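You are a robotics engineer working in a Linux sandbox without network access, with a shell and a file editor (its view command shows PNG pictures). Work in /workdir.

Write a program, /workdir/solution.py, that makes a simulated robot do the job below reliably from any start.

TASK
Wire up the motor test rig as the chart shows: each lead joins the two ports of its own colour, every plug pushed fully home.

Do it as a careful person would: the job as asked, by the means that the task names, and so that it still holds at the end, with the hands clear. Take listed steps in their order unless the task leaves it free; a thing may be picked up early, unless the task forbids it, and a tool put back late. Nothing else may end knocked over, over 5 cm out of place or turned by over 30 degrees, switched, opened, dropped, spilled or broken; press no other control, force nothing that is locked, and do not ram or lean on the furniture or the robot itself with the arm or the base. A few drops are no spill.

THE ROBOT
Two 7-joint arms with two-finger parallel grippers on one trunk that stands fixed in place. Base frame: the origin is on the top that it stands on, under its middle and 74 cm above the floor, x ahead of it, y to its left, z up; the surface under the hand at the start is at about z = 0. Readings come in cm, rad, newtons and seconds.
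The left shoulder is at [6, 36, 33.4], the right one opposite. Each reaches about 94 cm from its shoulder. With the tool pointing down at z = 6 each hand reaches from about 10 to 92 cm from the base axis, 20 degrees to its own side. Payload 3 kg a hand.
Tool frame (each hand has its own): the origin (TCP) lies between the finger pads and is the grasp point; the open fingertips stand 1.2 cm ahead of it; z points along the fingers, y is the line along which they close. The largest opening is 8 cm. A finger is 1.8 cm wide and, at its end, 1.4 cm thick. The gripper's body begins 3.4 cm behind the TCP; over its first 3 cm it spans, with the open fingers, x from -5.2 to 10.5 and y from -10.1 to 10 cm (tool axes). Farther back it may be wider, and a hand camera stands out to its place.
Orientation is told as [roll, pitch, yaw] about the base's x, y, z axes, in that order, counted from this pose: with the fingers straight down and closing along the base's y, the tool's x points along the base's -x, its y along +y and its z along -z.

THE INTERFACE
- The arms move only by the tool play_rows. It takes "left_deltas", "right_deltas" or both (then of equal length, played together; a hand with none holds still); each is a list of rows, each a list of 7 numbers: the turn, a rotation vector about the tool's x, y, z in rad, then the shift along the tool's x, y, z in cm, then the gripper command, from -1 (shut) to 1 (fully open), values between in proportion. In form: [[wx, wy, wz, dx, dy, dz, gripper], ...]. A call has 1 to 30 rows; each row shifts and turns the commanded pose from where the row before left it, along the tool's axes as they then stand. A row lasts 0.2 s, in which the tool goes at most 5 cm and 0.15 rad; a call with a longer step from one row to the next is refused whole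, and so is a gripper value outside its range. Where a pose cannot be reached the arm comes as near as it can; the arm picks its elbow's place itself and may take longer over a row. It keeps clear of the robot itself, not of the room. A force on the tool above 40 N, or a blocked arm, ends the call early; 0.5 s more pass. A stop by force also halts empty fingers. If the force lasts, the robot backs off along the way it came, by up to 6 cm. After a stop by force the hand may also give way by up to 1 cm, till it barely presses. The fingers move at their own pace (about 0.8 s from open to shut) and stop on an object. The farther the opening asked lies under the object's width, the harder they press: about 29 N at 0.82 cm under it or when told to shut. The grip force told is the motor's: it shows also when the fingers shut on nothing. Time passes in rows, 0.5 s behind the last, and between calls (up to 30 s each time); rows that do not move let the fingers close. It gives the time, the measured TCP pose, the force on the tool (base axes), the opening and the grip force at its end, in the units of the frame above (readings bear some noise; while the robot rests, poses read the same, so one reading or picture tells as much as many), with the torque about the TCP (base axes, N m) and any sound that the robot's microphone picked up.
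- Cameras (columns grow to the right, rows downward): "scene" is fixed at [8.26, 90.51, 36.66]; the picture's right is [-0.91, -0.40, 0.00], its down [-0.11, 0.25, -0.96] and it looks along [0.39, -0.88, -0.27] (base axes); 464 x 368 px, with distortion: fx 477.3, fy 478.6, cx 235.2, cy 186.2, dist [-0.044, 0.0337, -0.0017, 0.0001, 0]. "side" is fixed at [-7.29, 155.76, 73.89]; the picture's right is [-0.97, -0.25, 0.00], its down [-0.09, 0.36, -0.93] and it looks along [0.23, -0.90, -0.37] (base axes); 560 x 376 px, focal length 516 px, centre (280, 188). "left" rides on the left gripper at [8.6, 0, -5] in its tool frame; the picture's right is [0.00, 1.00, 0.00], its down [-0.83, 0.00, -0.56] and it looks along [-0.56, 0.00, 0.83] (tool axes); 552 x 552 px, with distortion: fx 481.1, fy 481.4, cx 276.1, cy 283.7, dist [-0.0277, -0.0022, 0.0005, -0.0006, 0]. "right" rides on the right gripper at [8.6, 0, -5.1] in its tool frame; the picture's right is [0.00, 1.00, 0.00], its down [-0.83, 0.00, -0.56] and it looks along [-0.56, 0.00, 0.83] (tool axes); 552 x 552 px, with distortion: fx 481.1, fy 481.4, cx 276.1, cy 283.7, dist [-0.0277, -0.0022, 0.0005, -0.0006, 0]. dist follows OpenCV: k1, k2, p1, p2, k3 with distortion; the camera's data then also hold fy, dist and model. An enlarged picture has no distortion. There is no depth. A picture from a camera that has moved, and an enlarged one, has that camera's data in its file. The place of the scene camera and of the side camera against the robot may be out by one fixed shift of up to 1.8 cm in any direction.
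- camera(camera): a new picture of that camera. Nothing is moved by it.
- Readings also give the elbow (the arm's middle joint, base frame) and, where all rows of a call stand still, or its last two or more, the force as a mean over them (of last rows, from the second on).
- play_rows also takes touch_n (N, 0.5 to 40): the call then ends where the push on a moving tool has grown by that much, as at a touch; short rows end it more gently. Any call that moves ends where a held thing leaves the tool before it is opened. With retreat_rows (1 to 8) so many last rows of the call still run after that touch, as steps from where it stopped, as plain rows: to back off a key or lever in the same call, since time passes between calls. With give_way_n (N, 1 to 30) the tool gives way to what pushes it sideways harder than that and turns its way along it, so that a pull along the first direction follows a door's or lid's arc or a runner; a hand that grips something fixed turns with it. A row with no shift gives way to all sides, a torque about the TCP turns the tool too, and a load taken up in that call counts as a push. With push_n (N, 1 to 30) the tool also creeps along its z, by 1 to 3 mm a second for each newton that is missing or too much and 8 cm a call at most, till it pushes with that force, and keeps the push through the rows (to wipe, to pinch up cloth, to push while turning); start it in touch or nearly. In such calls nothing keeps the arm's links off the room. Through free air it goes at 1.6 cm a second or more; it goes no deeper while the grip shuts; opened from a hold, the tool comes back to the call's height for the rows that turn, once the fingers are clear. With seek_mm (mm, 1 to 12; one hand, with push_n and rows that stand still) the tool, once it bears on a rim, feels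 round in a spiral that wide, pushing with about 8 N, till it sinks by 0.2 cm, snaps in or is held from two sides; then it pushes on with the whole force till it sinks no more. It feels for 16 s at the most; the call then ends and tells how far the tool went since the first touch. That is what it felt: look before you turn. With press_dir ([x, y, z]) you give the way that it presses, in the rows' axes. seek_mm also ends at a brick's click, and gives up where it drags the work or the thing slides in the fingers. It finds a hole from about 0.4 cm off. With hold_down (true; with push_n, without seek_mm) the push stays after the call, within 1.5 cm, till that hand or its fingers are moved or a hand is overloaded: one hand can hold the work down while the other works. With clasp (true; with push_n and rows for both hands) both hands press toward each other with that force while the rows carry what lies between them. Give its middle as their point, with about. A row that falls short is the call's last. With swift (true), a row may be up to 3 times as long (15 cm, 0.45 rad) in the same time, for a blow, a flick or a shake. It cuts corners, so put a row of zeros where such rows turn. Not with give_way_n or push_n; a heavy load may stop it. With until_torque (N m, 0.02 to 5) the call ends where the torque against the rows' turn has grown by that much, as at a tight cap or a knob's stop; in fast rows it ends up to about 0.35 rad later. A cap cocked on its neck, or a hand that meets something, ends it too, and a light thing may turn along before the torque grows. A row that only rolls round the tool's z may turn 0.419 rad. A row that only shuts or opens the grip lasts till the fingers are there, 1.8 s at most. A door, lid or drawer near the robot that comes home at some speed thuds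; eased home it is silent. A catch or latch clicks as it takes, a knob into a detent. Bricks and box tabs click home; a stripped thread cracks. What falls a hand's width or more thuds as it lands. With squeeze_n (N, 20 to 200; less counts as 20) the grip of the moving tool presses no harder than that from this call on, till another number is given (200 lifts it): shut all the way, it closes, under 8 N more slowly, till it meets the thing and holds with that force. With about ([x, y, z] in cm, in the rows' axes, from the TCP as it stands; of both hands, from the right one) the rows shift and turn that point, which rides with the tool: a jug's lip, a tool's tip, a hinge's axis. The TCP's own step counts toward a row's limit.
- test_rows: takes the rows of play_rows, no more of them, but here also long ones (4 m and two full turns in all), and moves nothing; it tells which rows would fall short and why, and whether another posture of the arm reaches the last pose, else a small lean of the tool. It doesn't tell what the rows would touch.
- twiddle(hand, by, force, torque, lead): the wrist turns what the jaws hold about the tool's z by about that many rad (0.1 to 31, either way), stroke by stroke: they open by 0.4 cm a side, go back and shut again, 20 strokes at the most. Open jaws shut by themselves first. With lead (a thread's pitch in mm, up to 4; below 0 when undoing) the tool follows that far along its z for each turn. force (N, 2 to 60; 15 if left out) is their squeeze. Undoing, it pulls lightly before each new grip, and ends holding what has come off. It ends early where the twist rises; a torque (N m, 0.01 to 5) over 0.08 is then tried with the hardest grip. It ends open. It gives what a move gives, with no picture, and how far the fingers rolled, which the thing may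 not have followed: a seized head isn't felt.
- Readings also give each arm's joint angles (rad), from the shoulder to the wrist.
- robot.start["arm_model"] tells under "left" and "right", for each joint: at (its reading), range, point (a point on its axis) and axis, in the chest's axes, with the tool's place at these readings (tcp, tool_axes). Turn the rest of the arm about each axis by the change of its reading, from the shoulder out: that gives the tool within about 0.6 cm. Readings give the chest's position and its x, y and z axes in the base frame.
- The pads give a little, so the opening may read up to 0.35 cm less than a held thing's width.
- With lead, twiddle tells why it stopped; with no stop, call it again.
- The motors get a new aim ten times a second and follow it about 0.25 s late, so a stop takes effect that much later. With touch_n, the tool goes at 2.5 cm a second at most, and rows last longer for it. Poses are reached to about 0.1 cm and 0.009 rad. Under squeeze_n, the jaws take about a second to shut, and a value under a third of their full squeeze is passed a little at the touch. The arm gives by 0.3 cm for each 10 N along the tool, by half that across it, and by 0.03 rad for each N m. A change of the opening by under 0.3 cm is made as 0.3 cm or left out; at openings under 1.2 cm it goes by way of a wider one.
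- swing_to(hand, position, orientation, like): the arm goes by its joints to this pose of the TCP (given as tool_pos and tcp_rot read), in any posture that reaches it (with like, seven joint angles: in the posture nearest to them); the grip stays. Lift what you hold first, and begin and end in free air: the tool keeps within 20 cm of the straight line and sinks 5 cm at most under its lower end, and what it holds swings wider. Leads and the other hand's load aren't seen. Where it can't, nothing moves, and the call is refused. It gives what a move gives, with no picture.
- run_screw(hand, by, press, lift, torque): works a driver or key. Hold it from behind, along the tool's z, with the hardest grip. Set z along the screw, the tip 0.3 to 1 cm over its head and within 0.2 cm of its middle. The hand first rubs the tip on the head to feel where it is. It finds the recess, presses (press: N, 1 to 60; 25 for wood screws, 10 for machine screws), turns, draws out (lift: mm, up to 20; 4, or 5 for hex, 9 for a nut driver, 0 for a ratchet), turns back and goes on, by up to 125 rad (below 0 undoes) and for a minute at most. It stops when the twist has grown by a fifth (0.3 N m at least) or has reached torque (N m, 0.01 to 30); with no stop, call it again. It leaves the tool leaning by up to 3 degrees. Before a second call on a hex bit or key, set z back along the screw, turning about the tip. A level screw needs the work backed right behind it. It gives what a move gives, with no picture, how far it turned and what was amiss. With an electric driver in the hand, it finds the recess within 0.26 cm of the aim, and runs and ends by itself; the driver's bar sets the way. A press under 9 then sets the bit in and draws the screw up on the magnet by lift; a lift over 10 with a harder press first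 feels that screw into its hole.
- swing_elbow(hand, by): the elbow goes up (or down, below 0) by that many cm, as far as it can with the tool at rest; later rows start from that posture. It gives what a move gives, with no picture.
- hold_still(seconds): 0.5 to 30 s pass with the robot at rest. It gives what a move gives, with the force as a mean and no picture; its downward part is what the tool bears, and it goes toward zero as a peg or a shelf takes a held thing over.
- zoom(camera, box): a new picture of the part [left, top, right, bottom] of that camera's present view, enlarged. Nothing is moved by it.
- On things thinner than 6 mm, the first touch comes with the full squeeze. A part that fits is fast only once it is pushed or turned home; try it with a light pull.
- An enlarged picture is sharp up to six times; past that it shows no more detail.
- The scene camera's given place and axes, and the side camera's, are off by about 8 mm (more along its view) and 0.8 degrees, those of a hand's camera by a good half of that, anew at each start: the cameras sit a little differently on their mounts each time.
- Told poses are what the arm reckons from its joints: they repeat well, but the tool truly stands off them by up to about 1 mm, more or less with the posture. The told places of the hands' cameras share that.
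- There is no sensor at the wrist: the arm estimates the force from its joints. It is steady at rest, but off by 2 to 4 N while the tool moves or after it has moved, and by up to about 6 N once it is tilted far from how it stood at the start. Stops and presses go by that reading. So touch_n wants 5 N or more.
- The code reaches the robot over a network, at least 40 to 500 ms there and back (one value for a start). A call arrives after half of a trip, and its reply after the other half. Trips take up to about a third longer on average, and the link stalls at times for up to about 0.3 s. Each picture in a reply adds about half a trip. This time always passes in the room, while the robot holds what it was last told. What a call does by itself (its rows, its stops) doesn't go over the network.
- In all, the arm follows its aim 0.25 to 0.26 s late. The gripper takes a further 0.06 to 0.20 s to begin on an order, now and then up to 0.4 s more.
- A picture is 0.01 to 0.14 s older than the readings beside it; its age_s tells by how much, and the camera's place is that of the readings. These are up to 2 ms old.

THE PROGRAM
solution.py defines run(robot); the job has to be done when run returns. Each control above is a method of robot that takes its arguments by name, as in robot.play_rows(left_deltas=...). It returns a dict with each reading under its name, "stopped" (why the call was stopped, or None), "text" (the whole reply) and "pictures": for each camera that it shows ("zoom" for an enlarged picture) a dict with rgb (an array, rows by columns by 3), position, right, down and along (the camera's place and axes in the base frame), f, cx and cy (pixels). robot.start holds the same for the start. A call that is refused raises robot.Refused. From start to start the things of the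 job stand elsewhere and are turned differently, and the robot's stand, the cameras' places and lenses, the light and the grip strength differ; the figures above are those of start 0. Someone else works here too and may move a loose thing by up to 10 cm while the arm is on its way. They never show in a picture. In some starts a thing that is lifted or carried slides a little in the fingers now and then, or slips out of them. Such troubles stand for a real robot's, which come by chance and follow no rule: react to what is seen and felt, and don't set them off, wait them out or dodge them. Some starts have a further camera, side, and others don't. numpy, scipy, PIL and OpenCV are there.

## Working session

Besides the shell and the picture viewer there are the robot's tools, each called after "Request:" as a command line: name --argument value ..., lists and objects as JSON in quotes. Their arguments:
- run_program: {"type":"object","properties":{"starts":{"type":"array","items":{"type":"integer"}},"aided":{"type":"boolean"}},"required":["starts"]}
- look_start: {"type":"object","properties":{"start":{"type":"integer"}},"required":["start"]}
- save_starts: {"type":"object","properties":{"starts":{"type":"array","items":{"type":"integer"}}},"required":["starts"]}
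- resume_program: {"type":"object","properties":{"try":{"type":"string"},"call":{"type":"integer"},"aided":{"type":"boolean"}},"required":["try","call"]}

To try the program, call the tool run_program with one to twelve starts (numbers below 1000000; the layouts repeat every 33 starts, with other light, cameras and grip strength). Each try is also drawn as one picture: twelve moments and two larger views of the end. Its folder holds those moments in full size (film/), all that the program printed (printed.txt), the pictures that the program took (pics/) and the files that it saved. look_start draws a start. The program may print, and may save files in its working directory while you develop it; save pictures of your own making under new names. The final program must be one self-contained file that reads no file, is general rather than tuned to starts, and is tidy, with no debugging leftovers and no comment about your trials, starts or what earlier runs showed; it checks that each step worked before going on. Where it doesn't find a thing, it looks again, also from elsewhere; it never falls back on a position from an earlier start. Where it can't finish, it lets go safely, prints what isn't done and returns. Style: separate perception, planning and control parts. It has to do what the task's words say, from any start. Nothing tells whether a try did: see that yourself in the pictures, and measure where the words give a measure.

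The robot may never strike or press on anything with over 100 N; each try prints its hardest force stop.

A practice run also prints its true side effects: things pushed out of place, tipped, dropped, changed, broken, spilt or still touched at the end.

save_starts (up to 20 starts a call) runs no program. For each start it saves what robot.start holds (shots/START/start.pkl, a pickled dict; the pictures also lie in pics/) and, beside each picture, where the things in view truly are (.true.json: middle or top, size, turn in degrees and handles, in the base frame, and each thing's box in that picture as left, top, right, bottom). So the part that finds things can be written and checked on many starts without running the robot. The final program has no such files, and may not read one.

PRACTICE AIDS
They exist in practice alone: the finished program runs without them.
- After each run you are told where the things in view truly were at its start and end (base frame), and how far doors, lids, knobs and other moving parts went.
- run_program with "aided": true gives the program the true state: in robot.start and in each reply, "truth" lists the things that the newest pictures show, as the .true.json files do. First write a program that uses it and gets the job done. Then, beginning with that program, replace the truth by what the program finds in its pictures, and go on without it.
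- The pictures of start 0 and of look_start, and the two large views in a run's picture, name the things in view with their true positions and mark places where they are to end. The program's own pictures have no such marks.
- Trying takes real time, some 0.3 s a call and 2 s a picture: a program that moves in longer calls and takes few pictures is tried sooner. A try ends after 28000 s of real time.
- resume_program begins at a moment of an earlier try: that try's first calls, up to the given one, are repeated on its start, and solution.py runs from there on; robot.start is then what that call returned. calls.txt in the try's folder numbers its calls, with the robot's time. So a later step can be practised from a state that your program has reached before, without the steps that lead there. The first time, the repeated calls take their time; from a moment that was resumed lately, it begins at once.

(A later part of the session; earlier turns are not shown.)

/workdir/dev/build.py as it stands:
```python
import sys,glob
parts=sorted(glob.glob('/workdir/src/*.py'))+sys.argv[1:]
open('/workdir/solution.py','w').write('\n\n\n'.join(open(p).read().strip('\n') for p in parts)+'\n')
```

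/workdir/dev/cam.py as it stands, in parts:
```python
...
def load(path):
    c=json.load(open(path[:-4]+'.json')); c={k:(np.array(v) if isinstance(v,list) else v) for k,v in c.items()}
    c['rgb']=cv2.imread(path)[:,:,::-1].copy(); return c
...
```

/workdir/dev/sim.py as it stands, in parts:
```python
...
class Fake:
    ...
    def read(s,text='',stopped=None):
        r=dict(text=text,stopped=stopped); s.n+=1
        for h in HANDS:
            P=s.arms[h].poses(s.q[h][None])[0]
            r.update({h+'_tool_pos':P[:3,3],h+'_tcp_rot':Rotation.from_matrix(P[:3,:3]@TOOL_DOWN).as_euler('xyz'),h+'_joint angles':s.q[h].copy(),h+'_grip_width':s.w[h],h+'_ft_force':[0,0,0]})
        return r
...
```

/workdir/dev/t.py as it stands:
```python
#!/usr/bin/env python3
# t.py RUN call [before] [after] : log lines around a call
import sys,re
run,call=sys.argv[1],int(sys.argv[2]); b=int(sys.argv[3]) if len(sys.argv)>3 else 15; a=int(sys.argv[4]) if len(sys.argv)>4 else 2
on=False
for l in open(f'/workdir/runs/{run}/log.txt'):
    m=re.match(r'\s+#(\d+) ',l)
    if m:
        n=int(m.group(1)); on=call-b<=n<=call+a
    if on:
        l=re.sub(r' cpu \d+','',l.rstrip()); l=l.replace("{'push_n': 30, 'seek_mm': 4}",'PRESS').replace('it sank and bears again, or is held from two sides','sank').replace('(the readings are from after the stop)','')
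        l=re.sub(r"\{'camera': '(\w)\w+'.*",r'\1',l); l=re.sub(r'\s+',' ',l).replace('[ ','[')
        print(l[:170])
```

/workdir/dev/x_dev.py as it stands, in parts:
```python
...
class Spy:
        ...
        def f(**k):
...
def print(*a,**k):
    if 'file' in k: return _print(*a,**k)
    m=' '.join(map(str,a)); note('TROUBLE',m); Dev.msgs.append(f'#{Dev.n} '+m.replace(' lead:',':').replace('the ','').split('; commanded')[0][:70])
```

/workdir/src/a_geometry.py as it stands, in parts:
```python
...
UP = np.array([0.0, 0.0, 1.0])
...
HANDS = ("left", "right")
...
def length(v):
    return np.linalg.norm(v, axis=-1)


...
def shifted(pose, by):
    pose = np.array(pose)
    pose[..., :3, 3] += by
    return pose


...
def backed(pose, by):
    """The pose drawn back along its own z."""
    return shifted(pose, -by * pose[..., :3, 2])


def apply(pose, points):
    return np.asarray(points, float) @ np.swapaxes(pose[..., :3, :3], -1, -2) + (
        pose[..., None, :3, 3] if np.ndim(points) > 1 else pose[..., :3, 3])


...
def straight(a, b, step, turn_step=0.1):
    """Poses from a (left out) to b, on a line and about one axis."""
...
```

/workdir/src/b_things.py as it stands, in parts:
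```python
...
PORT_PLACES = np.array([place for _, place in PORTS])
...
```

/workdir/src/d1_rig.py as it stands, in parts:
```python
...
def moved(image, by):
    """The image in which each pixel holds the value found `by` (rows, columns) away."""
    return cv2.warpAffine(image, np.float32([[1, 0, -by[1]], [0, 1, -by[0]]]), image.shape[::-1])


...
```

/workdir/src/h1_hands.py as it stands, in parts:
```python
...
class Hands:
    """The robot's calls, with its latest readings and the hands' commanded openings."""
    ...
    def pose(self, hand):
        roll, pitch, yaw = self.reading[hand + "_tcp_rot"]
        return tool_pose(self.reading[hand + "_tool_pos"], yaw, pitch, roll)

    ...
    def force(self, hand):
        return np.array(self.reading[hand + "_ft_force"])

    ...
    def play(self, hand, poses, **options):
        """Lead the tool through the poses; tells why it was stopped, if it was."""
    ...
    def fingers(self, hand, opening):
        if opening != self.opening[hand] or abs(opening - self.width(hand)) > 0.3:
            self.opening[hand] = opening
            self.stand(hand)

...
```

Request:
run_program --starts '[0,2,5,8,9,10,11,13]' --aided true

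```text
start 0: the program ran to its end; ended at 1734 s after 901 calls; force stops 0; side effects: none; picture: runs/056_start0/film.png
truly, at the start (base frame, cm): red lead middle [49.9, 33.1, 0.3]; red plug middle [45.2, 26.7, 0.6], turned 162.0 degrees; red plug middle [49.3, 25.2, 0.6], turned 162.0 degrees; black lead middle [37.0, 29.1, 0.3]; black plug middle [32.7, 22.3, 0.6], turned 165.0 degrees; black plug middle [37.0, 21.1, 0.6], turned 166.0 degrees; blue lead middle [42.1, -22.8, 0.3]; yellow lead middle [35.1, -25.2, 0.3]; yellow plug middle [30.8, -18.5, 0.6], turned -162.0 degrees; yellow plug middle [35.0, -17.2, 0.6], turned -162.0 degrees; orange lead middle [27.0, -19.9, 0.3]; orange plug middle [20.6, -15.2, 0.6], turned -140.0 degrees; orange plug middle [24.0, -12.4, 0.6], turned -140.0 degrees; white lead middle [23.7, 34.5, 0.3]; white plug middle [21.5, 27.1, 0.6], turned -129.0 degrees; white plug middle [25.9, 27.1, 0.6], turned -163.0 degrees
truly, at the end (base frame, cm): red lead middle [34.4, 12.0, 8.2]; red plug middle [36.2, 6.9, 3.9], turned 90.0 degrees; red plug middle [29.2, 13.1, 4.0], turned 118.0 degrees; black lead middle [33.8, 9.9, 4.3]; black plug middle [39.8, 6.9, 3.7], turned -125.0 degrees; black plug middle [29.2, 15.5, 4.0], turned -16.0 degrees; blue lead middle [39.5, -2.6, 7.4]; blue plug middle [40.5, -5.6, 3.7], turned -45.0 degrees; blue plug middle [40.5, 0.3, 3.7], turned 177.0 degrees; yellow lead middle [40.7, -2.5, 9.5]; yellow plug middle [37.7, -5.6, 3.7], turned -32.0 degrees; yellow plug middle [37.7, 0.3, 3.7], turned 125.0 degrees; orange lead middle [37.8, -2.5, 4.7]; orange plug middle [34.9, -5.6, 3.7], turned -74.0 degrees; orange plug middle [34.9, 0.3, 3.7], turned 90.0 degrees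; white lead middle [32.0, 2.0, 7.4]
12 cpu 87 #233 orange: left hand did not get there (out of reach) / #406 blue: left hand did not get there (out of reach) / #430 blue: no plug can be taken where it lies / #539 yellow: right hand did not get there (out of reach) / #828 red: plug did not snap in

start 2: the program ran to its end; ended at 1643 s after 816 calls; force stops 1, the hardest at 53 N; side effects: none; picture: runs/056_start2/film.png
truly, at the start (base frame, cm): red lead middle [49.3, 29.7, 0.3]; red plug middle [44.3, 23.5, 0.6], turned 159.0 degrees; red plug middle [48.4, 21.8, 0.6], turned 159.0 degrees; black lead middle [32.0, 28.4, 0.3]; black plug middle [32.6, 20.4, 0.6], turned -158.0 degrees; black plug middle [36.7, 21.9, 0.6], turned -158.0 degrees; blue lead middle [40.9, -22.2, 0.3]; blue plug middle [43.7, -14.7, 0.6], turned 177.0 degrees; yellow lead middle [31.9, -27.1, 0.3]; yellow plug middle [32.7, -19.2, 0.6], turned 160.0 degrees; yellow plug middle [36.8, -20.8, 0.6], turned 160.0 degrees; orange lead middle [8.2, -18.5, 0.3]; orange plug middle [11.0, -11.1, 0.6], turned 145.0 degrees; orange plug middle [14.5, -13.7, 0.6], turned 145.0 degrees; white lead middle [24.3, 33.9, 0.3]; white plug middle [20.3, 27.3, 0.6], turned -144.0 degrees
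truly, at the end (base frame, cm): red lead middle [32.9, 8.2, 5.8]; red plug middle [29.2, 13.1, 4.0], turned -90.0 degrees; red plug middle [36.2, 6.9, 3.7], turned -44.0 degrees; black lead middle [34.1, 9.4, 3.9]; black plug middle [41.1, 11.0, 1.3], turned 107.0 degrees; black plug middle [29.2, 15.5, 4.2], turned -27.0 degrees; blue lead middle [43.5, -1.1, 7.1]; blue plug middle [40.5, -5.6, 3.7], turned -31.0 degrees; blue plug middle [40.5, 0.3, 3.7], turned 165.0 degrees; yellow lead middle [40.9, -2.4, 8.0]; yellow plug middle [37.7, 0.3, 3.7], turned -93.0 degrees; yellow plug middle [37.7, -5.6, 3.7], turned 150.0 degrees; orange lead middle [33.9, -1.6, 5.7]; orange plug middle [34.9, 0.3, 3.9], turned -2.0 degrees; orange plug middle [34.9, -5.6, 3.7], turned 105.0 degrees; white lead middle [29.1, 4.2, 9.9]
12 cpu 71 #542 yellow: right hand did not get there (out of reach) / #683 black: right hand did not get there (out of reach) / #687 right arm was stopped (stopped (right hand): force on tool passed its

start 5: the program ran to its end; ended at 1451 s after 734 calls; force stops 0; side effects: none; picture: runs/056_start5/film.png
truly, at the start (base frame, cm): red lead middle [40.8, 29.5, 0.3]; red plug middle [40.0, 21.6, 0.6], turned -167.0 degrees; red plug middle [44.4, 22.4, 0.6], turned -167.0 degrees; black lead middle [33.8, 30.1, 0.3]; black plug middle [31.2, 22.5, 0.6], turned 179.0 degrees; black plug middle [35.6, 22.3, 0.6], turned 180.0 degrees; blue lead middle [43.0, -29.9, 0.3]; blue plug middle [39.7, -22.6, 0.6], turned -169.0 degrees; blue plug middle [44.0, -22.0, 0.6], turned -170.0 degrees; yellow lead middle [22.6, -19.9, 0.3]; yellow plug middle [18.4, -12.9, 0.6], turned -174.0 degrees; yellow plug middle [22.8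, -12.9, 0.6], turned -177.0 degrees; orange lead middle [20.5, -32.0, 0.3]; orange plug middle [20.1, -24.1, 0.6], turned 170.0 degrees; orange plug middle [24.4, -25.1, 0.6], turned -178.0 degrees; white lead middle [24.6, 18.2, 0.3]
truly, at the end (base frame, cm): red lead middle [31.0, 3.6, 9.0]; red plug middle [29.2, 8.1, 4.0], turned -179.0 degrees; red plug middle [36.2, 1.9, 3.7], turned -90.0 degrees; black lead middle [42.1, -32.4, 1.6]; black plug middle [46.7, -39.4, 0.6], turned 11.0 degrees; black plug middle [38.0, -39.9, 0.7], turned 2.0 degrees; blue lead middle [39.8, -7.6, 5.1]; blue plug middle [40.5, -10.6, 3.7], turned -28.0 degrees; blue plug middle [40.5, -4.7, 3.7], turned 137.0 degrees; yellow lead middle [37.8, -6.4, 5.0]; yellow plug middle [37.7, -10.6, 3.7], turned -15.0 degrees; yellow plug middle [37.7, -4.7, 3.7], turned 92.0 degrees; orange lead middle [37.4, -7.8, 4.8]; orange plug middle [34.9, -10.6, 3.7], turned -60.0 degrees; orange plug middle [34.9, -4.7, 3.7], turned 48.0 degrees; white lead middle [28.8, 0.4, 7.6]
10 cpu 75 #529 black: there is no way to lay lead down / #556 black: something is in fingers' way / #579 black: something is in fingers' way / #600 black: no plug can be taken where it lies

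start 8: the program ran to its end; ended at 1284 s after 681 calls; force stops 0; side effects: none; picture: runs/056_start8/film.png
truly, at the start (base frame, cm): red lead middle [44.4, 34.8, 0.3]; red plug middle [40.0, 28.2, 0.6], turned 165.0 degrees; red plug middle [44.2, 26.8, 0.6], turned 165.0 degrees; black lead middle [32.8, 34.2, 0.3]; black plug middle [31.6, 26.3, 0.6], turned -171.0 degrees; black plug middle [36.0, 26.9, 0.6], turned -170.0 degrees; blue lead middle [50.8, -24.5, 0.3]; blue plug middle [48.4, -16.9, 0.6], turned -145.0 degrees; yellow lead middle [35.7, -29.1, 0.3]; yellow plug middle [31.1, -22.6, 0.6], turned -159.0 degrees; yellow plug middle [35.3, -21.1, 0.6], turned -159.0 degrees; orange lead middle [23.7, -19.5, 0.3]; orange plug middle [17.4, -14.5, 0.6], turned -142.0 degrees; orange plug middle [21.0, -12.0, 0.6], turned -143.0 degrees; white lead middle [25.6, 26.9, 0.3]; white plug middle [19.2, 22.5, 0.6], turned -169.0 degrees
truly, at the end (base frame, cm): red lead middle [51.9, -37.8, 0.4]; red plug middle [45.6, -33.5, 0.7], turned -63.0 degrees; red plug middle [50.1, -29.4, 0.6], turned -63.0 degrees; black lead middle [33.4, 9.2, 9.1]; black plug middle [39.8, 6.9, 3.7], turned -179.0 degrees; black plug middle [29.2, 15.5, 4.0], turned -14.0 degrees; blue lead middle [38.8, -2.9, 5.1]; blue plug middle [40.5, -5.6, 3.7], turned -32.0 degrees; blue plug middle [40.5, 0.3, 3.8], turned 89.0 degrees; yellow lead middle [40.5, -2.0, 8.1]; yellow plug middle [37.7, 0.3, 3.7], turned -91.0 degrees; yellow plug middle [37.7, -5.6, 3.7], turned -179.0 degrees; orange lead middle [37.7, -2.3, 4.8]; orange plug middle [34.9, -5.6, 3.7], turned -33.0 degrees; orange plug middle [34.9, 0.3, 3.7], turned 91.0 degrees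; white lead middle [28.3, 2.7, 8.7]
10 cpu 76 #579 red: no plug can be taken where it lies / #612 red: something is in fingers' way / #635 red: something is in fingers' way / #652 red: no plug can be taken where it lies

start 9: the program ran to its end; ended at 1539 s after 833 calls; force stops 1, the hardest at 41 N; side effects: none; picture: runs/056_start9/film.png
truly, at the start (base frame, cm): red lead middle [45.2, 30.4, 0.3]; red plug middle [40.6, 24.0, 0.6], turned 163.0 degrees; red plug middle [44.7, 22.5, 0.6], turned 163.0 degrees; black lead middle [33.8, 32.9, 0.3]; black plug middle [30.5, 25.6, 0.6], turned 173.0 degrees; black plug middle [34.8, 25.0, 0.6], turned 174.0 degrees; blue lead middle [41.8, -29.0, 0.3]; blue plug middle [42.9, -21.6, 0.6], turned 156.0 degrees; blue plug middle [45.2, -21.8, 0.6], turned 171.0 degrees; yellow lead middle [34.9, -26.1, 0.3]; yellow plug middle [32.1, -18.3, 0.6], turned -170.0 degrees; yellow plug middle [36.6, -18.6, 0.6], turned -174.0 degrees; orange lead middle [20.7, -20.9, 0.3]; orange plug middle [16.7, -13.9, 0.6], turned -164.0 degrees; orange plug middle [21.0, -12.9, 0.6], turned -165.0 degrees; white lead middle [18.2, 20.9, 0.3]
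truly, at the end (base frame, cm): red lead middle [35.2, 10.9, 6.0]; red plug middle [29.2, 13.1, 4.0], turned -104.0 degrees; red plug middle [36.2, 6.9, 3.7], turned 46.0 degrees; black lead middle [35.8, 13.8, 8.6]; black plug middle [29.2, 15.5, 4.0], turned 119.0 degrees; black plug middle [39.8, 6.9, 3.8], turned 90.0 degrees; blue lead middle [28.4, -38.4, 0.5]; blue plug middle [36.2, -39.5, 0.6], turned 8.0 degrees; blue plug middle [35.7, -37.8, 0.6], turned -91.0 degrees; yellow lead middle [25.5, -25.7, 1.4]; yellow plug middle [23.4, -25.4, 1.0], turned 145.0 degrees; yellow plug middle [27.6, -22.2, 0.7], turned 61.0 degrees; orange lead middle [37.4, -2.4, 5.1]; orange plug middle [34.9, -5.6, 3.7], turned -63.0 degrees; orange plug middle [34.9, 0.3, 3.7], turned 91.0 degrees; white lead middle [30.8, 6.7, 7.9]
8 cpu 85 #272 blue: something is in fingers' way / #296 blue: something is in fingers' way / #315 blue: no plug can be taken where it lies / #321 blue: grasp missed / #343 blue: no plug can be taken where it lies / #355 blue: right hand did not get there (stopped in row 2 (right hand): arm / #469 yellow: plug did not snap in / #491 yellow: no plug can be taken where it lies / #534 yellow: no plug can be taken where it lies / #558 yellow: plug sits badly in fingers / #583 yellow: no plug can be taken where it lies

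start 10: the program ran to its end; ended at 1423 s after 801 calls; force stops 2, the hardest at 40 N; side effects: none; picture: runs/056_start10/film.png
truly, at the start (base frame, cm): red lead middle [38.2, 34.6, 0.3]; red plug middle [40.5, 27.0, 0.6], turned -144.0 degrees; red plug middle [44.2, 29.4, 0.6], turned -145.0 degrees; black lead middle [19.1, 22.2, 0.3]; black plug middle [19.7, 14.2, 0.6], turned -158.0 degrees; black plug middle [23.8, 15.7, 0.6], turned -158.0 degrees; blue lead middle [42.5, -26.6, 0.3]; blue plug middle [45.1, -19.0, 0.6], turned 179.0 degrees; yellow lead middle [34.0, -24.4, 0.3]; yellow plug middle [30.5, -17.3, 0.6], turned -168.0 degrees; yellow plug middle [34.8, -16.5, 0.6], turned -168.0 degrees; orange lead middle [13.9, -19.7, 0.3]; orange plug middle [14.5, -11.8, 0.6], turned 162.0 degrees; orange plug middle [18.6, -13.3, 0.6], turned 162.0 degrees; white lead middle [35.2, 27.8, 0.3]; white plug middle [34.7, 20.1, 0.6], turned -151.0 degrees
truly, at the end (base frame, cm): red lead middle [35.2, 11.7, 9.1]; red plug middle [29.2, 13.1, 4.0], turned -74.0 degrees; red plug middle [36.2, 6.9, 3.7], turned 90.0 degrees; black lead middle [35.5, 13.2, 8.5]; black plug middle [29.2, 15.5, 4.0], turned 1.0 degrees; black plug middle [39.8, 6.9, 3.7], turned 90.0 degrees; blue lead middle [43.2, -1.8, 6.0]; blue plug middle [40.5, -5.6, 3.7], turned -15.0 degrees; blue plug middle [40.5, 0.3, 3.7], turned 91.0 degrees; yellow lead middle [35.0, -3.0, 6.5]; yellow plug middle [37.7, -5.6, 3.7], turned 1.0 degrees; yellow plug middle [37.7, 0.3, 3.9], turned 133.0 degrees; orange lead middle [36.6, -0.2, 6.3]; orange plug middle [34.9, 0.3, 3.9], turned -7.0 degrees; orange plug middle [34.9, -5.6, 3.7], turned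 60.0 degrees; white lead middle [30.0, 1.3, 6.5]
12 cpu 79 #332 orange: right hand did not get there (out of reach) / #553 black: left arm was stopped (stopped (left hand): force on tool passed / #636 black: something is in fingers' way

start 11: the program ran to its end; ended at 2023 s after 982 calls; force stops 0; side effects: none; picture: runs/056_start11/film.png
truly, at the start (base frame, cm): red lead middle [43.9, 33.7, 0.3]; red plug middle [42.1, 25.9, 0.6], turned -175.0 degrees; red plug middle [46.4, 26.2, 0.6], turned -175.0 degrees; black lead middle [33.4, 31.5, 0.3]; black plug middle [30.4, 24.1, 0.6], turned 175.0 degrees; black plug middle [34.7, 23.6, 0.6], turned 176.0 degrees; blue lead middle [44.9, -23.5, 0.3]; blue plug middle [39.6, -17.6, 0.6], turned -152.0 degrees; blue plug middle [43.5, -15.6, 0.6], turned -153.0 degrees; yellow lead middle [30.2, -24.3, 0.3]; yellow plug middle [30.9, -16.4, 0.6], turned 160.0 degrees; yellow plug middle [35.0, -18.0, 0.6], turned 160.0 degrees; orange lead middle [16.2, -17.0, 0.3]; orange plug middle [14.9, -9.1, 0.6], turned 176.0 degrees; orange plug middle [19.2, -9.6, 0.6], turned 176.0 degrees; white lead middle [17.9, 19.7, 0.3]
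truly, at the end (base frame, cm): red lead middle [33.4, 12.5, 9.9]; red plug middle [29.2, 13.1, 4.0], turned 90.0 degrees; red plug middle [36.2, 6.9, 3.7], turned 152.0 degrees; black lead middle [32.6, 11.1, 8.2]; black plug middle [29.2, 15.5, 4.0], turned 164.0 degrees; black plug middle [39.8, 6.9, 3.7], turned 151.0 degrees; blue lead middle [44.0, -2.0, 8.9]; blue plug middle [40.5, -5.6, 3.7], turned -75.0 degrees; blue plug middle [40.5, 0.3, 3.7], turned 165.0 degrees; yellow lead middle [40.9, -2.8, 8.9]; yellow plug middle [37.7, 0.3, 3.7], turned -178.0 degrees; yellow plug middle [37.7, -5.6, 3.7], turned 102.0 degrees; orange lead middle [37.2, -3.6, 6.8]; orange plug middle [34.9, 0.3, 3.7], turned 91.0 degrees; orange plug middle [34.9, -5.6, 3.7], turned 120.0 degrees; white lead middle [32.1, -2.7, 3.7]
11 cpu 90 #211 white: plug did not snap in / #324 white: no plug can be taken where it lies / #395 white: no plug can be taken where it lies / #442 white: no plug can be taken where it lies

start 13: the program ran to its end; ended at 1473 s after 689 calls; force stops 1, the hardest at 50 N; side effects: none; picture: runs/056_start13/film.png
truly, at the start (base frame, cm): red lead middle [43.9, 34.7, 0.3]; red plug middle [39.2, 28.3, 0.6], turned 163.0 degrees; red plug middle [43.4, 26.8, 0.6], turned 163.0 degrees; black lead middle [34.6, 28.2, 0.3]; black plug middle [32.5, 20.5, 0.6], turned -178.0 degrees; black plug middle [36.9, 20.6, 0.6], turned -177.0 degrees; blue lead middle [42.8, -29.5, 0.3]; blue plug middle [40.3, -21.9, 0.6], turned -176.0 degrees; blue plug middle [44.8, -21.8, 0.6], turned 95.0 degrees; yellow lead middle [43.6, -23.2, 0.3]; yellow plug middle [41.1, -15.7, 0.6], turned -176.0 degrees; yellow plug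 middle [45.5, -15.5, 0.6], turned -176.0 degrees; orange lead middle [25.0, -26.3, 0.3]; orange plug middle [21.2, -19.3, 0.6], turned -166.0 degrees; orange plug middle [25.5, -18.4, 0.6], turned -166.0 degrees; white lead middle [11.1, 18.6, 0.3]
truly, at the end (base frame, cm): red lead middle [35.1, 10.6, 7.2]; red plug middle [29.2, 13.1, 4.0], turned -74.0 degrees; red plug middle [36.2, 6.9, 3.7], turned 26.0 degrees; black lead middle [34.0, 9.0, 5.1]; black plug middle [39.8, 6.9, 3.7], turned -130.0 degrees; black plug middle [29.2, 15.5, 4.0], turned -15.0 degrees; blue lead middle [43.6, -3.0, 8.7]; blue plug middle [40.5, 0.3, 3.7], turned -177.0 degrees; blue plug middle [40.5, -5.6, 3.7], turned 119.0 degrees; yellow lead middle [40.5, -3.3, 9.2]; yellow plug middle [37.7, 0.3, 3.7], turned -176.0 degrees; yellow plug middle [37.7, -5.6, 3.7], turned 91.0 degrees; orange lead middle [38.4, -1.5, 5.1]; orange plug middle [34.9, -5.6, 3.8], turned -78.0 degrees; orange plug middle [34.9, 0.3, 3.8], turned 84.0 degrees; white lead middle [31.1, 6.0, 7.8]
12 cpu 73 #321 blue: right arm was stopped (stopped (right hand): force on tool passe
```

```bash
cd /workdir; cat > dev/zs.py <<'EOF'
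exec(open('/workdir/dev/env.py').read())
import re
for d in sorted(glob.glob(f'/workdir/runs/{sys.argv[1]}')):
    rigs,V,seated=pickle.load(open(d+'/ports.pkl','rb')); F=pickle.load(open(d+'/fits.pkl','rb'))
    W=sorted([v for f in F for v in f['views']]+V,key=lambda v:v['n']); H={}
    for v in W:
        for t in v['truth'] or ():
            p=length((apply(rigs['left'],PORT_PLACES)-t['centre'])[:,:2]); i=int(p.argmin()); z=round(t['centre'][2]-PORT_PLACES[i][2]-1.05,1)
            if 'plug' in t['name'] and p.min()<.5 and t['tilt']<20 and z<1.2 and (i not in H or H[i][-1][1]!=z): H.setdefault(i,[]).append((v['n'],z))
    print(d.split('/')[-1],{i:[(n,float(z)) for n,z in h] for i,h in H.items() if any(z>0 for _,z in h)})
EOF
python3 dev/zs.py '056*'; for a in "0 233" "0 406" "0 539" "2 542" "2 683" "10 332"; do set -- $a; python3 dev/t.py 056_start$1 $2 3 0 | grep -v SNAP | head -9 | cut -c1-150; echo; done
```

```text
056_start0 {9: [(111, 0.2)], 7: [(888, 0.2)]}
056_start10 {8: [(241, 0.2)], 5: [(341, 0.2)], 4: [(538, 0.2)]}
056_start11 {}
056_start13 {2: [(232, 0.0), (331, 0.1)], 5: [(281, 0.0), (331, 0.1)]}
056_start2 {5: [(410, 0.2)], 11: [(647, -0.0), (693, 0.2)], 8: [(711, 0.2)]}
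056_start5 {}
056_start8 {8: [(183, 0.2)], 3: [(381, 0.1)]}
056_start9 {6: [(707, 0.1)]}
 #230 t400 play l [37.02 36.97 43.94] [0 0 -90] w 3.52 F [-1. -0. 2.]
 #231 t402 swin l [22.34 -2.4 6.28] [0 18 -153] w 3.5 F [21. 8. 3.]
 #232 zoom l
 fit 18 near orange [24.25 -1.66 0.65] slope -18 moved [0.01 -0.25 0.29] [-0. 0.01] roll 0 fit [0.89] | err [-0.15 -0.16 -0.25] 72
 #233 t404 play l [21.87 -2.89 2.82] [0 17 -153] w 2.0 F [0. 1. 2.] heard: pop
TROUBLE orange lead: the left hand did not get there (out of reach)

 #403 t720 play l [41.17 0.26 5.09] [1 -5 -1] w 1.06 F [3. 5. 24.] {'push_n': 25}
 #404 t723 play l [41.21 0.27 5.07] [1 -5 0] w 1.06 F [3. 6. 25.] {'push_n': 25}
 #405 t740 play l [41.12 0.36 5.09] [1 -5 0] w 1.06 F [1. -5. 7.] {'push_n': 30, 'seek_mm': 1}
 #406 t742 play l [40.55 0.62 8.19] [0 -6 -1] w 1.06 F [1. 0. 0.]
TROUBLE blue lead: the left hand did not get there (out of reach)

 #536 t963 play r [38. -5.32 5.13] [0 -1 -165] w 1.03 F [-2. -0. 19.] {'push_n': 20}
 #537 t980 play r [38.02 -5.33 5.14] [0 0 -164] w 1.03 F [4. 6. 6.] {'push_n': 20, 'seek_mm': 1}
 #538 t982 play r [37.98 -5.09 5.24] [0 0 -164] w 1.61 F [0. 7. -0.]
 #539 t983 play r [37.84 -5.64 7.1 ] [0 -1 -165] w 1.75 F [2. -0. -2.]
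TROUBLE yellow lead: the right hand did not get there (out of reach)

 #539 t1098 play r [37.9 -5.56 5.32] [0 3 -31] w 1.04 F [-4. -4. 20.] {'push_n': 20}
 #540 t1115 play r [37.89 -5.57 5.33] [0 3 -30] w 1.02 F [1. 4. 8.] {'push_n': 20, 'seek_mm': 1}
 #541 t1116 play r [37.93 -5.43 5.45] [0 3 -30] w 1.67 F [0. 3. 4.]
 #542 t1118 play r [37.86 -5.86 7.29] [0 3 -31] w 1.73 F [-1. 1. -1.]
TROUBLE yellow lead: the right hand did not get there (out of reach)

 #680 t1402 play r [39.81 7.22 5.16] [1 -3 -121] w 1.58 F [-5. 0. 3.]
 #681 t1403 play r [39.87 7.3 7.08] [1 -3 -122] w 1.73 F [-1. 0. 1.]
 #682 t1404 play r [39.39 7.57 7.23] [0 -3 -122] w 5.73 F [-11. 4. 3.]
 #683 t1406 play r [39.28 7.54 12.07] [-1 -3 -122] w 5.7 F [-20. 10. -15.]
TROUBLE black lead: the right hand did not get there (out of reach)

 #329 t562 play r [35.08 0.39 5.13] [0 -6 180] w 1.73 F [2. -4. -1.]
 #330 t563 play r [35.2 0.46 7.14] [0 -6 -179] w 1.74 F [0. -2. -2.]
 #331 t564 play r [35.22 0.42 7.13] [0 -6 -179] w 5.95 F [0. -4. -2.]
 #332 t566 play r [35.73 0.04 12.5 ] [1 -6 -180] w 5.89 F [3. -11. -12.]
TROUBLE orange lead: the right hand did not get there (out of reach)
```

```bash
cd /workdir && cat > dev/w.py <<'EOF'
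#!/usr/bin/env python3
# w.py RUN pattern [n] [which] : log lines from the last (or which-th) line matching the pattern
import sys,re
L=open(f'/workdir/runs/{sys.argv[1]}/log.txt').read().splitlines(); I=[i for i,l in enumerate(L) if re.search(sys.argv[2],l)]
i=I[int(sys.argv[4]) if len(sys.argv)>4 else -1]; n=int(sys.argv[3]) if len(sys.argv)>3 else 14
for l in L[i:]:
    if re.search(r'#\d+ (zoom|camera)',l) or (l.startswith('>') and l!=L[i] and not re.search('recover|check_ports|wire ',l)): continue
    l=re.sub(r' cpu \d+','',l).replace('it sank and bears again, or is held from two sides','sank').replace("'push_n': ",'P').replace(", 'seek_mm': ",'s').replace("'touch_n': ",'T')
    l=re.sub(r' moved.*roll -?\d+','',l); print(re.sub(r'\s+',' ',l).replace('[ ','[')[:150]); n-=1
    if not n: break
EOF
python3 dev/w.py 056_start10 'push_pin_home.*>4' 15;python3 dev/w.py 056_start2 'push_pin_home.*>5' 15; python3 dev/w.py 056_start0 'push_pin_home.*>7' 15
```

```text
> push_pin_home right yellow>4 .
 #521 t917 play r [37.67 0.26 8.66] [0 -2 -180] w 1.08 F [3. -3. -1.] 
 fit 47 hold yellow tip [0.09 0. 3.61] tilt [3. -0.] abs 0 fit 0.71
 disc [0. 0. 0.]
 #524 t918 play r [37.82 0.39 6.62] [0 -4 -179] w 1.08 F [0. -3. -1.] 
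 #525 t922 play r [37.93 0.37 5.37] [0 -4 -179] w 1.08 F [0. -4. 3.] {P24s4} sank 
 #526 t926 play r [38.2 0.31 5.14] [-1 -3 -180] w 1.03 F [-0. -11. 26.] {P25} heard: snap
 #527 t929 play r [38.16 0.31 5.16] [-1 -3 180] w 1.03 F [5. -8. 18.] {P20} 
 #528 t946 play r [38.16 0.32 5.3 ] [-1 -4 180] w 1.04 F [-1. 1. 7.] {P20s1} 
 #529 t948 play r [38.17 0.32 5.37] [-1 -4 180] w 1.62 F [-0. -0. 2.] 
 #530 t949 play r [38.31 0.04 7.28] [0 -3 178] w 1.6 F [0. -1. -2.] 
 #531 t950 play r [38.3 0.08 7.35] [0 -3 178] w 6.01 F [1. -0. -2.] 
 #532 t951 play r [38.64 0.03 13.23] [0 -3 178] w 6.01 F [-0. -2. -2.] 
 #533 t954 swin r [36.98 -37.03 44.06] [0 0 90] w 6.01 F [3. -3. -0.] 
> wire black
> push_pin_home right orange>5 .
 #356 t636 play r [34.89 0.28 8.93] [0 -2 180] w 1.04 F [0. 0. 2.] 
 fit 30 hold orange tip [0.23 0.06 3.83] tilt [3. 0.] abs 0 fit 0.8
 disc [-0.01 0.01 0. ]
 #359 t639 play r [34.91 0.34 6.85] [0 -3 180] w 1.04 F [-0. 1. -0.] 
 #360 t642 play r [34.93 0.35 5.48] [0 -2 180] w 1.04 F [-2. 0. 5.] {P24s4} sank 
 #361 t646 play r [35. 0.39 5.24] [0 -2 180] w 1.04 F [-4. -7. 26.] {P25} 
 #362 t650 play r [34.99 0.35 5.08] [0 -2 180] w 1.04 F [-4. -5. 25.] {P25} 
 #363 t653 play r [35.09 0.32 5.09] [0 -2 179] w 1.04 F [-1. -8. 25.] {P25} 
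 #364 t670 play r [35.03 0.35 5.1 ] [0 -2 179] w 1.04 F [-4. -1. 8.] {P30s1} 
 #365 t672 play r [34.9 0.27 8.73] [0 -3 179] w 1.04 F [1. 1. -0.] 
 fit 31 hold orange tip [0.19 0.04 3.55] tilt [5. 0.] abs 0 fit 0.82
 disc [-0. 0.01 0. ]
 #368 t677 play r [35.12 0.28 6.7 ] [0 -5 180] w 1.04 F [-0. 1. 1.] 
 #369 t681 play r [35.13 0.34 5.33] [0 -5 180] w 1.04 F [-2. -2. 2.] {P24s4} sank 
> push_pin_home left red>7 .
 #873 t1683 play l [36.15 6.93 8.79] [0 -6 -135] w 1.06 F [0. 0. 2.] 
 fit 79 hold red tip [0.24 0.06 3.57] tilt [6. -1.] abs 0 fit 0.9
 disc [-0.03 -0.13 0. ]
 #876 t1685 play l [36.11 6.88 6.65] [0 -5 -135] w 1.06 F [1. 0. 3.] 
 #877 t1689 play l [36.12 6.87 5.17] [0 -5 -135] w 1.06 F [-0. 1. 4.] {P24s4} sank heard: snap
 #878 t1692 play l [36.21 6.88 5.07] [0 -5 -135] w 1.06 F [-5. 4. 22.] {P20} 
 #879 t1709 play l [36.19 6.87 5.07] [0 -5 -134] w 1.06 F [-4. 4. 9.] {P20s1} 
 #880 t1711 play l [36.19 6.87 5.08] [0 -5 -134] w 1.75 F [-0. -1. 1.] 
 #881 t1712 play l [36.41 6.93 7.18] [0 -5 -135] w 1.75 F [0. -1. 0.] 
 #882 t1713 play l [36.42 6.9 7.17] [0 -5 -135] w 6.03 F [0. -1. 0.] 
 #883 t1714 play l [36.76 7.39 13.21] [0 -5 -135] w 6.03 F [1. 0. -1.] 
 #884 t1717 swin l [36.97 36.97 44.01] [0 0 -90] w 6.03 F [0. -2. 1.] 
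> check_ports
 #885 t1719 swin l [33.58 13.79 26.44] [0 0 -59] w 6.03 F [1. 1. 2.] 
```

```bash
cd /workdir && cat dev/q.py; python3 dev/q.py 056_start10:333-335 056_start2:684-686; python3 dev/t.py 056_start10 553 5 0 | grep -v SNAP | head -12;  python3 dev/t.py 056_start13 321 5 0 | grep -v SNAP | head -12
```

```text
exec(open('/workdir/dev/env.py').read())
ims=[]; A=[a for a in sys.argv[1:] if a[0]!='-']
for a in A:
    x,_,ns=a.partition(':'); d=rundir(x); PM=picmap(d)
    for n in ns.split(','):
        lo,_,hi=n.partition('-')
        for k in range(int(lo),int(hi or lo)+1):
            for p in [PM[k]] if k in PM else []:
                im=cv2.imread(p)[:,:,::-1].copy(); im=cv2.resize(im,None,fx=552/max(im.shape),fy=552/max(im.shape),interpolation=cv2.INTER_AREA); im=np.clip(im*1.15,0,255).astype(np.uint8); cv2.putText(im,f'{x[-8:]} #{k}',(5,25),0,.8,(255,255,255),2); ims.append(im)
big='-b' in sys.argv
save(ims,min(3 if big else 4,len(ims)),scale=.85 if big else .62)
 #548 zoom l
 fit 49 near black [19.53 14.28 0.56] slope 0 moved [-0. -0.01 -0.16] [-0. 0.] roll 0 fit [0.78] | err [-0.17 0.08 -0.04] 90
 #549 t977 play l [20.09 12.77 2.79] [0 12 -69] w 1.98 F [-0. 0. 1.]
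 #550 t979 play l [20.02 12.91 1.38] [0 12 -69] w 1.98 F [0. 0. 1.] {'touch_n': 12} the force on the tool passed its limit at 40 N 
 #551 t980 play l [20.02 12.91 1.38] [0 12 -69] w 0.99 F [-0. -0. 1.]
 #552 t981 play l [20.02 12.91 1.38] [0 12 -69] w 0.99 F [0. -0. 1.]
> hand_over left black>11
 #553 t983 swin l [22.35 14.05 2.21] [2 13 -60] w 0.99 F [2. -0. -1.] the force on the tool passed its limit at 40 N 
TROUBLE black lead: the left arm was stopped (stopped (left hand): the force on the tool passed its limit at 40 N ; the commanded pose is now the measured one)
 #316 t663 play r [40.48 -5.41 5.25] [0 -1 -16] w 1.04 F [0. 3. 6.] {'push_n': 20, 'seek_mm': 1}
 #317 t664 play r [40.5 -5.24 5.34] [0 -1 -16] w 1.68 F [1. 3. -0.]
 #318 t666 play r [40.38 -5.6 7.23] [0 -1 -16] w 1.72 F [1. -0. -0.]
 #319 t667 play r [40.38 -5.59 7.21] [0 -1 -16] w 5.96 F [0. -1. -1.]
 #320 t669 play r [40.15 -5.62 13.09] [0 -1 -16] w 5.96 F [-1. -1. -3.]
 #321 t671 swin r [41.77 -9.51 16.69] [-2 2 2] w 6.0 F [-0. -1. -1.] the force on the tool passed its limit at 50 N 
TROUBLE blue lead: the right arm was stopped (stopped (right hand): the force on the tool passed its limit at 50 N ; the commanded pose is now the measured one)
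```

View /workdir/dev/a.png

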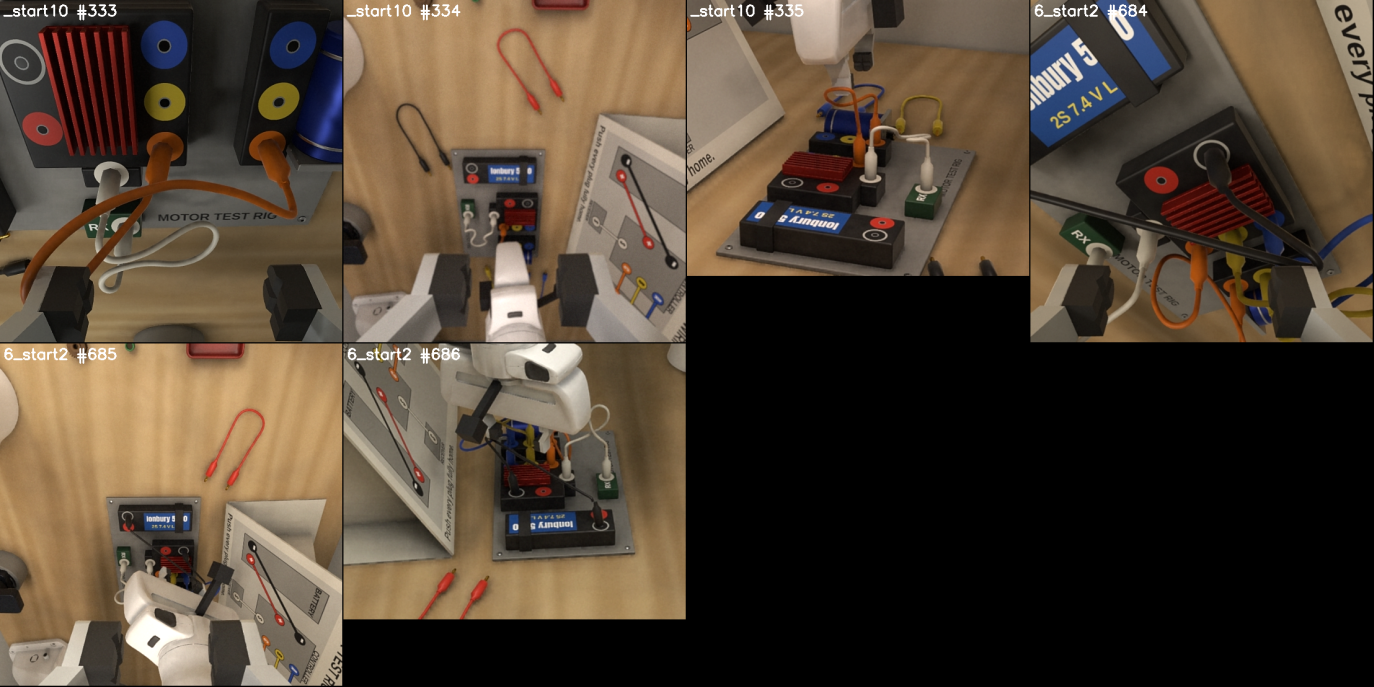

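```bash
cd /workdir && python3 dev/t.py 056_start10 325 24 0 | grep -v "zoom\|fit\|^>" | sed 's/ F \[.*//' | cut -c1-90 | head -19; echo; python3 dev/t.py 056_start2 675 24 0 | grep -v "zoom\|fit\|^>" | sed 's/ F \[.*//'| cut -c1-90 | head -19; python3 dev/q.py 056_start10:305-323 056_start2:655-673 056_start13:322-324
```

```text
 #301 t498 play l [23.33 -11.2 1.38] [0 -10 -16] w 2.02
 #302 t499 play l [23.33 -11.2 1.38] [0 -10 -16] w 1.01
 #303 t501 play l [25.62 -9.31 9.09] [0 -10 -16] w 1.01
 #304 t504 swin l [20.56 -1.89 11.44] [-1 -19 -45] w 1.01
 #305 t505 play r [36.99 -36.98 43.98] [0 0 90] w 4.0
 #306 t507 swin r [30.64 -10.95 19.2 ] [57 30 31] w 4.0
 #307 t508 swin r [25.87 -7.15 13.07] [54 57 14] w 4.0
 #309 t510 play r [23.25 -4.66 12.2 ] [49 54 9] w 4.0
 #310 t512 play r [22.3 -3.62 11.7 ] [48 54 8] w 4.0
 #311 t513 play r [22.28 -3.66 11.68] [48 54 8] w 1.09
 #312 t514 play l [20.63 -1.96 11.46] [-1 -19 -45] w 3.02
 #313 t515 play l [19.62 -0.67 16.11] [-2 -19 -45] w 3.02
 #314 t517 swin l [23.84 8.53 22.81] [13 4 -52] w 3.02
 #315 t519 swin l [31.98 26.15 35.9 ] [-10 14 -75] w 3.02
 #316 t521 swin l [37.02 36.99 43.97] [0 0 -90] w 3.02
 #318 t524 swin r [28.28 -1.94 12.46] [31 -4 84] w 1.09
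 #319 t526 swin r [35.26 0.32 9.83] [0 -4 -180] w 1.09
 #320 t527 play r [34.86 0.41 8.68] [0 -3 -180] w 1.09
 disc [-0.02 0.01 0. ]

 #652 t1338 play l [43.87 23.4 17.09] [0 0 -178] w 3.5
 #653 t1341 swin l [37.85 25.88 6.36] [0 -12 -91] w 3.5
 #655 t1343 play l [37.82 25.17 2.74] [0 -12 -91] w 2.01
 #656 t1345 play l [37.83 24.84 1.4 ] [0 -12 -91] w 2.01
 #657 t1346 play l [37.83 24.84 1.4 ] [0 -12 -91] w 1.04
 #658 t1348 play l [37.61 22.21 7.3 ] [0 -12 -91] w 1.04
 #659 t1350 swin l [38.39 21.83 10.53] [-17 -30 -90] w 1.04
 #660 t1352 play r [36.97 -37.04 43.99] [0 0 90] w 4.03
 #661 t1354 swin r [46.78 2.5 32.7 ] [21 -49 71] w 4.03
 #662 t1356 swin r [38.46 15.31 14.22] [46 -34 31] w 4.03
 #664 t1358 play r [38.23 18. 11.95] [46 -34 30] w 4.03
 #665 t1360 play r [38.25 19.25 11.32] [46 -34 30] w 4.03
 #666 t1361 play r [38.28 19.22 11.31] [46 -34 30] w 1.05
 #667 t1362 play l [38.39 21.82 10.54] [-17 -30 -90] w 3.04
 #668 t1364 play l [39.88 24.22 14.72] [-17 -30 -90] w 3.04
 #669 t1366 swin l [36.98 37.01 44.05] [0 0 -90] w 3.04
 #671 t1370 swin r [37.71 14.6 10.85] [-16 -29 152] w 1.05
 #672 t1372 swin r [39.89 7.14 9.93] [0 -3 -120] w 1.05
 #673 t1373 play r [39.98 6.92 8.93] [0 -2 -120] w 1.05
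```

View /workdir/dev/a.png

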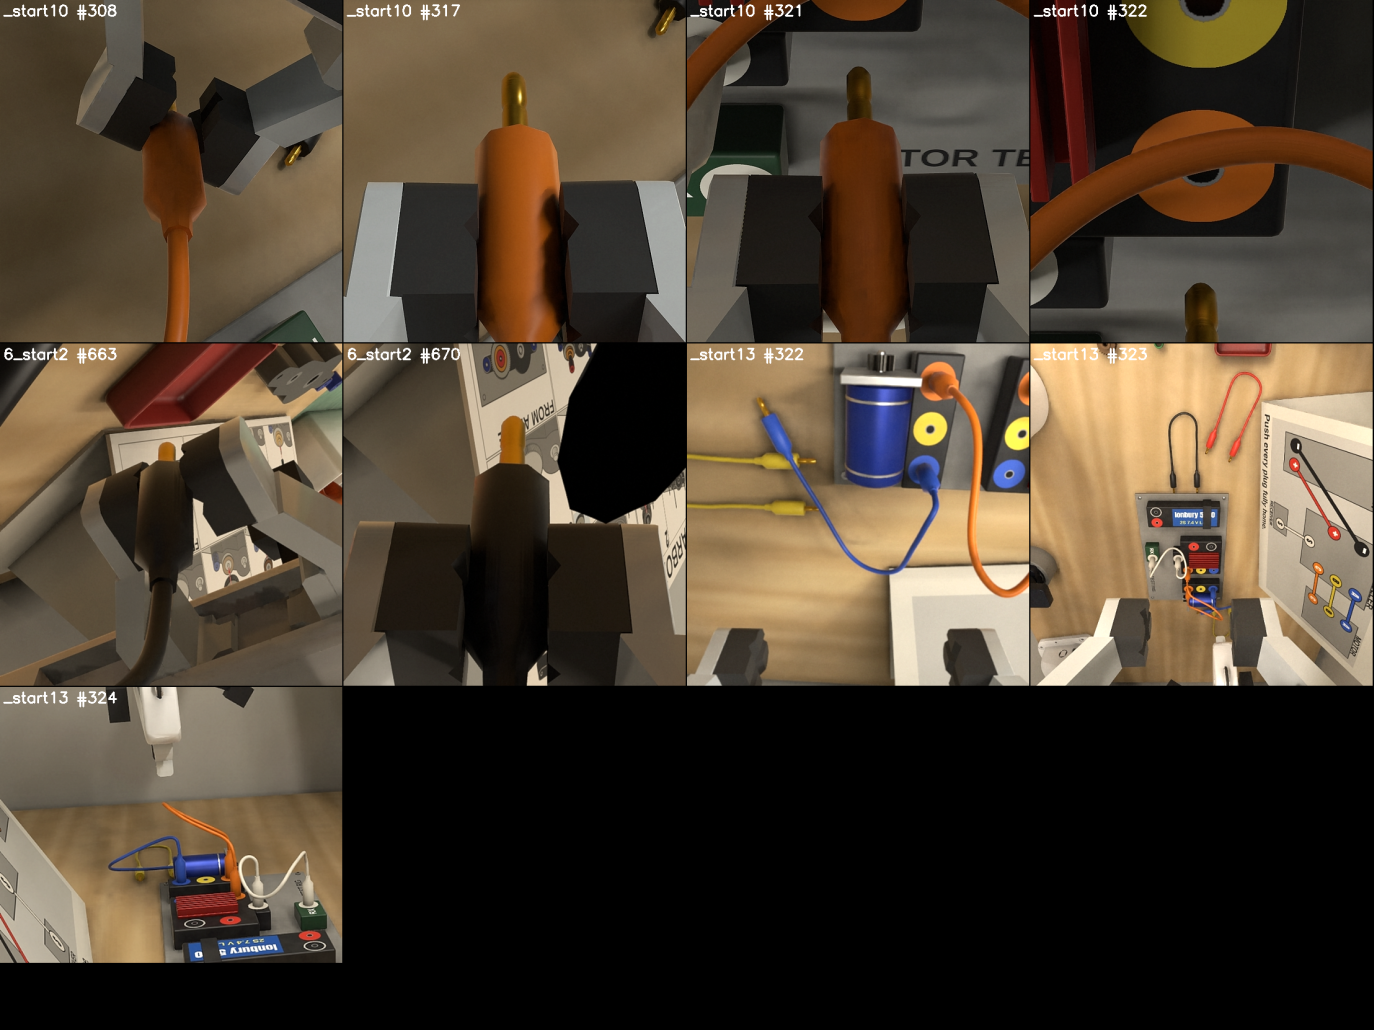

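```bash
cd /workdir && grep -c REFUSED runs/056_start{10,2,13}/log.txt runs/048_start0/log.txt; grep -E "^ *(316|317|318) " runs/056_start13/calls.txt | cut -c1-120; grep -E "^ *(679|680) " runs/056_start2/calls.txt | cut -c1-120; grep -n -A12 "def let_go" dev/bak/src_036/i_job.py | head -20
cat > dev/x_e9.py <<'EOF'
np.set_printoptions(suppress=True,precision=1)
OPEN=1.7
def run(robot):
    H=Hands(robot); h=min(HANDS,key=lambda h:H.pose(h)[2,3]); H.opening[h]=1.7; out=[]
    H.play(h,straight(H.pose(h),backed(H.pose(h),2.3),.8)); H.fingers(h,OPEN)
    for i in range(9):
        H.play(h,straight(H.pose(h),shifted(H.pose(h),1.5*UP),.75)); F=H.force(h); out.append(f'{H.pose(h)[2,3]:.0f}:{np.round(F).astype(int)}')
        if i in(1,4): robot.camera(camera=h)
        if length(F)>12: break
    robot.camera(camera=h); print(*out)
EOF
python3 dev/build.py dev/x_e9.py
```

```text
runs/056_start10/log.txt:0
runs/056_start2/log.txt:0
runs/056_start13/log.txt:0
runs/048_start0/log.txt:1
316 662.6 s play_rows
317 664.2 s play_rows
318 665.8 s play_rows
679 1400.0 s play_rows
680 1401.5 s play_rows
372:    def let_go(self, hand):
373-        """Open the fingers and draw back; they open wide as soon as they can, to shed the cable."""
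374-        if self.hands.opening[hand] > 5 or np.abs(self.hands.joints(hand) - self.planner.rests[hand]).max() < 0.1:
375-            return
376-        self.hands.fingers(hand, max(self.hands.opening[hand], RELEASE_OPENING))
377-        self.hands.slide(hand, backed(self.hands.pose(hand), 2.3), 0.8)
378-        while self.planner.finger_clearance(self.hands.pose(hand), 6) < 0.1:
379-            self.hands.shift(hand, 1.5 * UP, 0.8)
380-        self.hands.fingers(hand, 6)
381-        self.hands.slide(hand, backed(self.hands.pose(hand), 6))
382-
383-
384-def centred(hold):
```

Request:
resume_program --try "056_start13" --call 317

```text
start 13: the program ran to its end; ended at 679 s after 13 calls; force stops 0; side effects: none; picture: runs/057_start13/film.png
truly, at the start (base frame, cm): red lead middle [43.9, 34.7, 0.3]; red plug middle [39.2, 28.3, 0.6], turned 163.0 degrees; red plug middle [43.4, 26.8, 0.6], turned 163.0 degrees; black lead middle [34.6, 28.2, 0.3]; black plug middle [32.5, 20.5, 0.6], turned -178.0 degrees; black plug middle [36.9, 20.6, 0.6], turned -177.0 degrees; blue lead middle [42.8, -29.5, 0.3]; blue plug middle [40.3, -21.9, 0.6], turned -176.0 degrees; blue plug middle [44.8, -21.8, 0.6], turned 95.0 degrees; yellow lead middle [43.6, -23.2, 0.3]; yellow plug middle [41.1, -15.7, 0.6], turned -176.0 degrees; yellow plug middle [45.5, -15.5, 0.6], turned -176.0 degrees; orange lead middle [25.0, -26.3, 0.3]; orange plug middle [21.2, -19.3, 0.6], turned -166.0 degrees; orange plug middle [25.5, -18.4, 0.6], turned -166.0 degrees; white lead middle [11.1, 18.6, 0.3]
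truly, at the end (base frame, cm): red lead middle [43.9, 34.7, 0.3]; red plug middle [39.2, 28.3, 0.6], turned 163.0 degrees; red plug middle [43.4, 26.8, 0.6], turned 163.0 degrees; black lead middle [34.6, 28.2, 0.3]; black plug middle [32.5, 20.5, 0.6], turned -178.0 degrees; black plug middle [36.9, 20.6, 0.6], turned -177.0 degrees; blue lead middle [44.6, -9.4, 4.5]; blue plug middle [38.7, -16.2, 0.8], turned -76.0 degrees; blue plug middle [40.5, -5.6, 3.7], turned 119.0 degrees; yellow lead middle [43.5, -23.2, 0.3]; yellow plug middle [41.1, -15.7, 0.6], turned -178.0 degrees; yellow plug middle [45.3, -15.4, 0.6], turned -169.0 degrees; orange lead middle [38.2, -3.0, 7.4]; orange plug middle [34.9, -5.6, 3.7], turned -74.0 degrees; orange plug middle [34.9, 0.3, 3.7], turned 76.0 degrees; white lead middle [31.4, 5.9, 7.1]
9:[ 0  0 -2] 10:[ 0 -1 -1] 12:[ 0  0 -2] 13:[-1  0 -1] 15:[ 1 -1 -1] 16:[ 0 -1 -2] 18:[ 0  0 -2] 19:[ 0  0 -2] 21:[ 1  0 -1]
```

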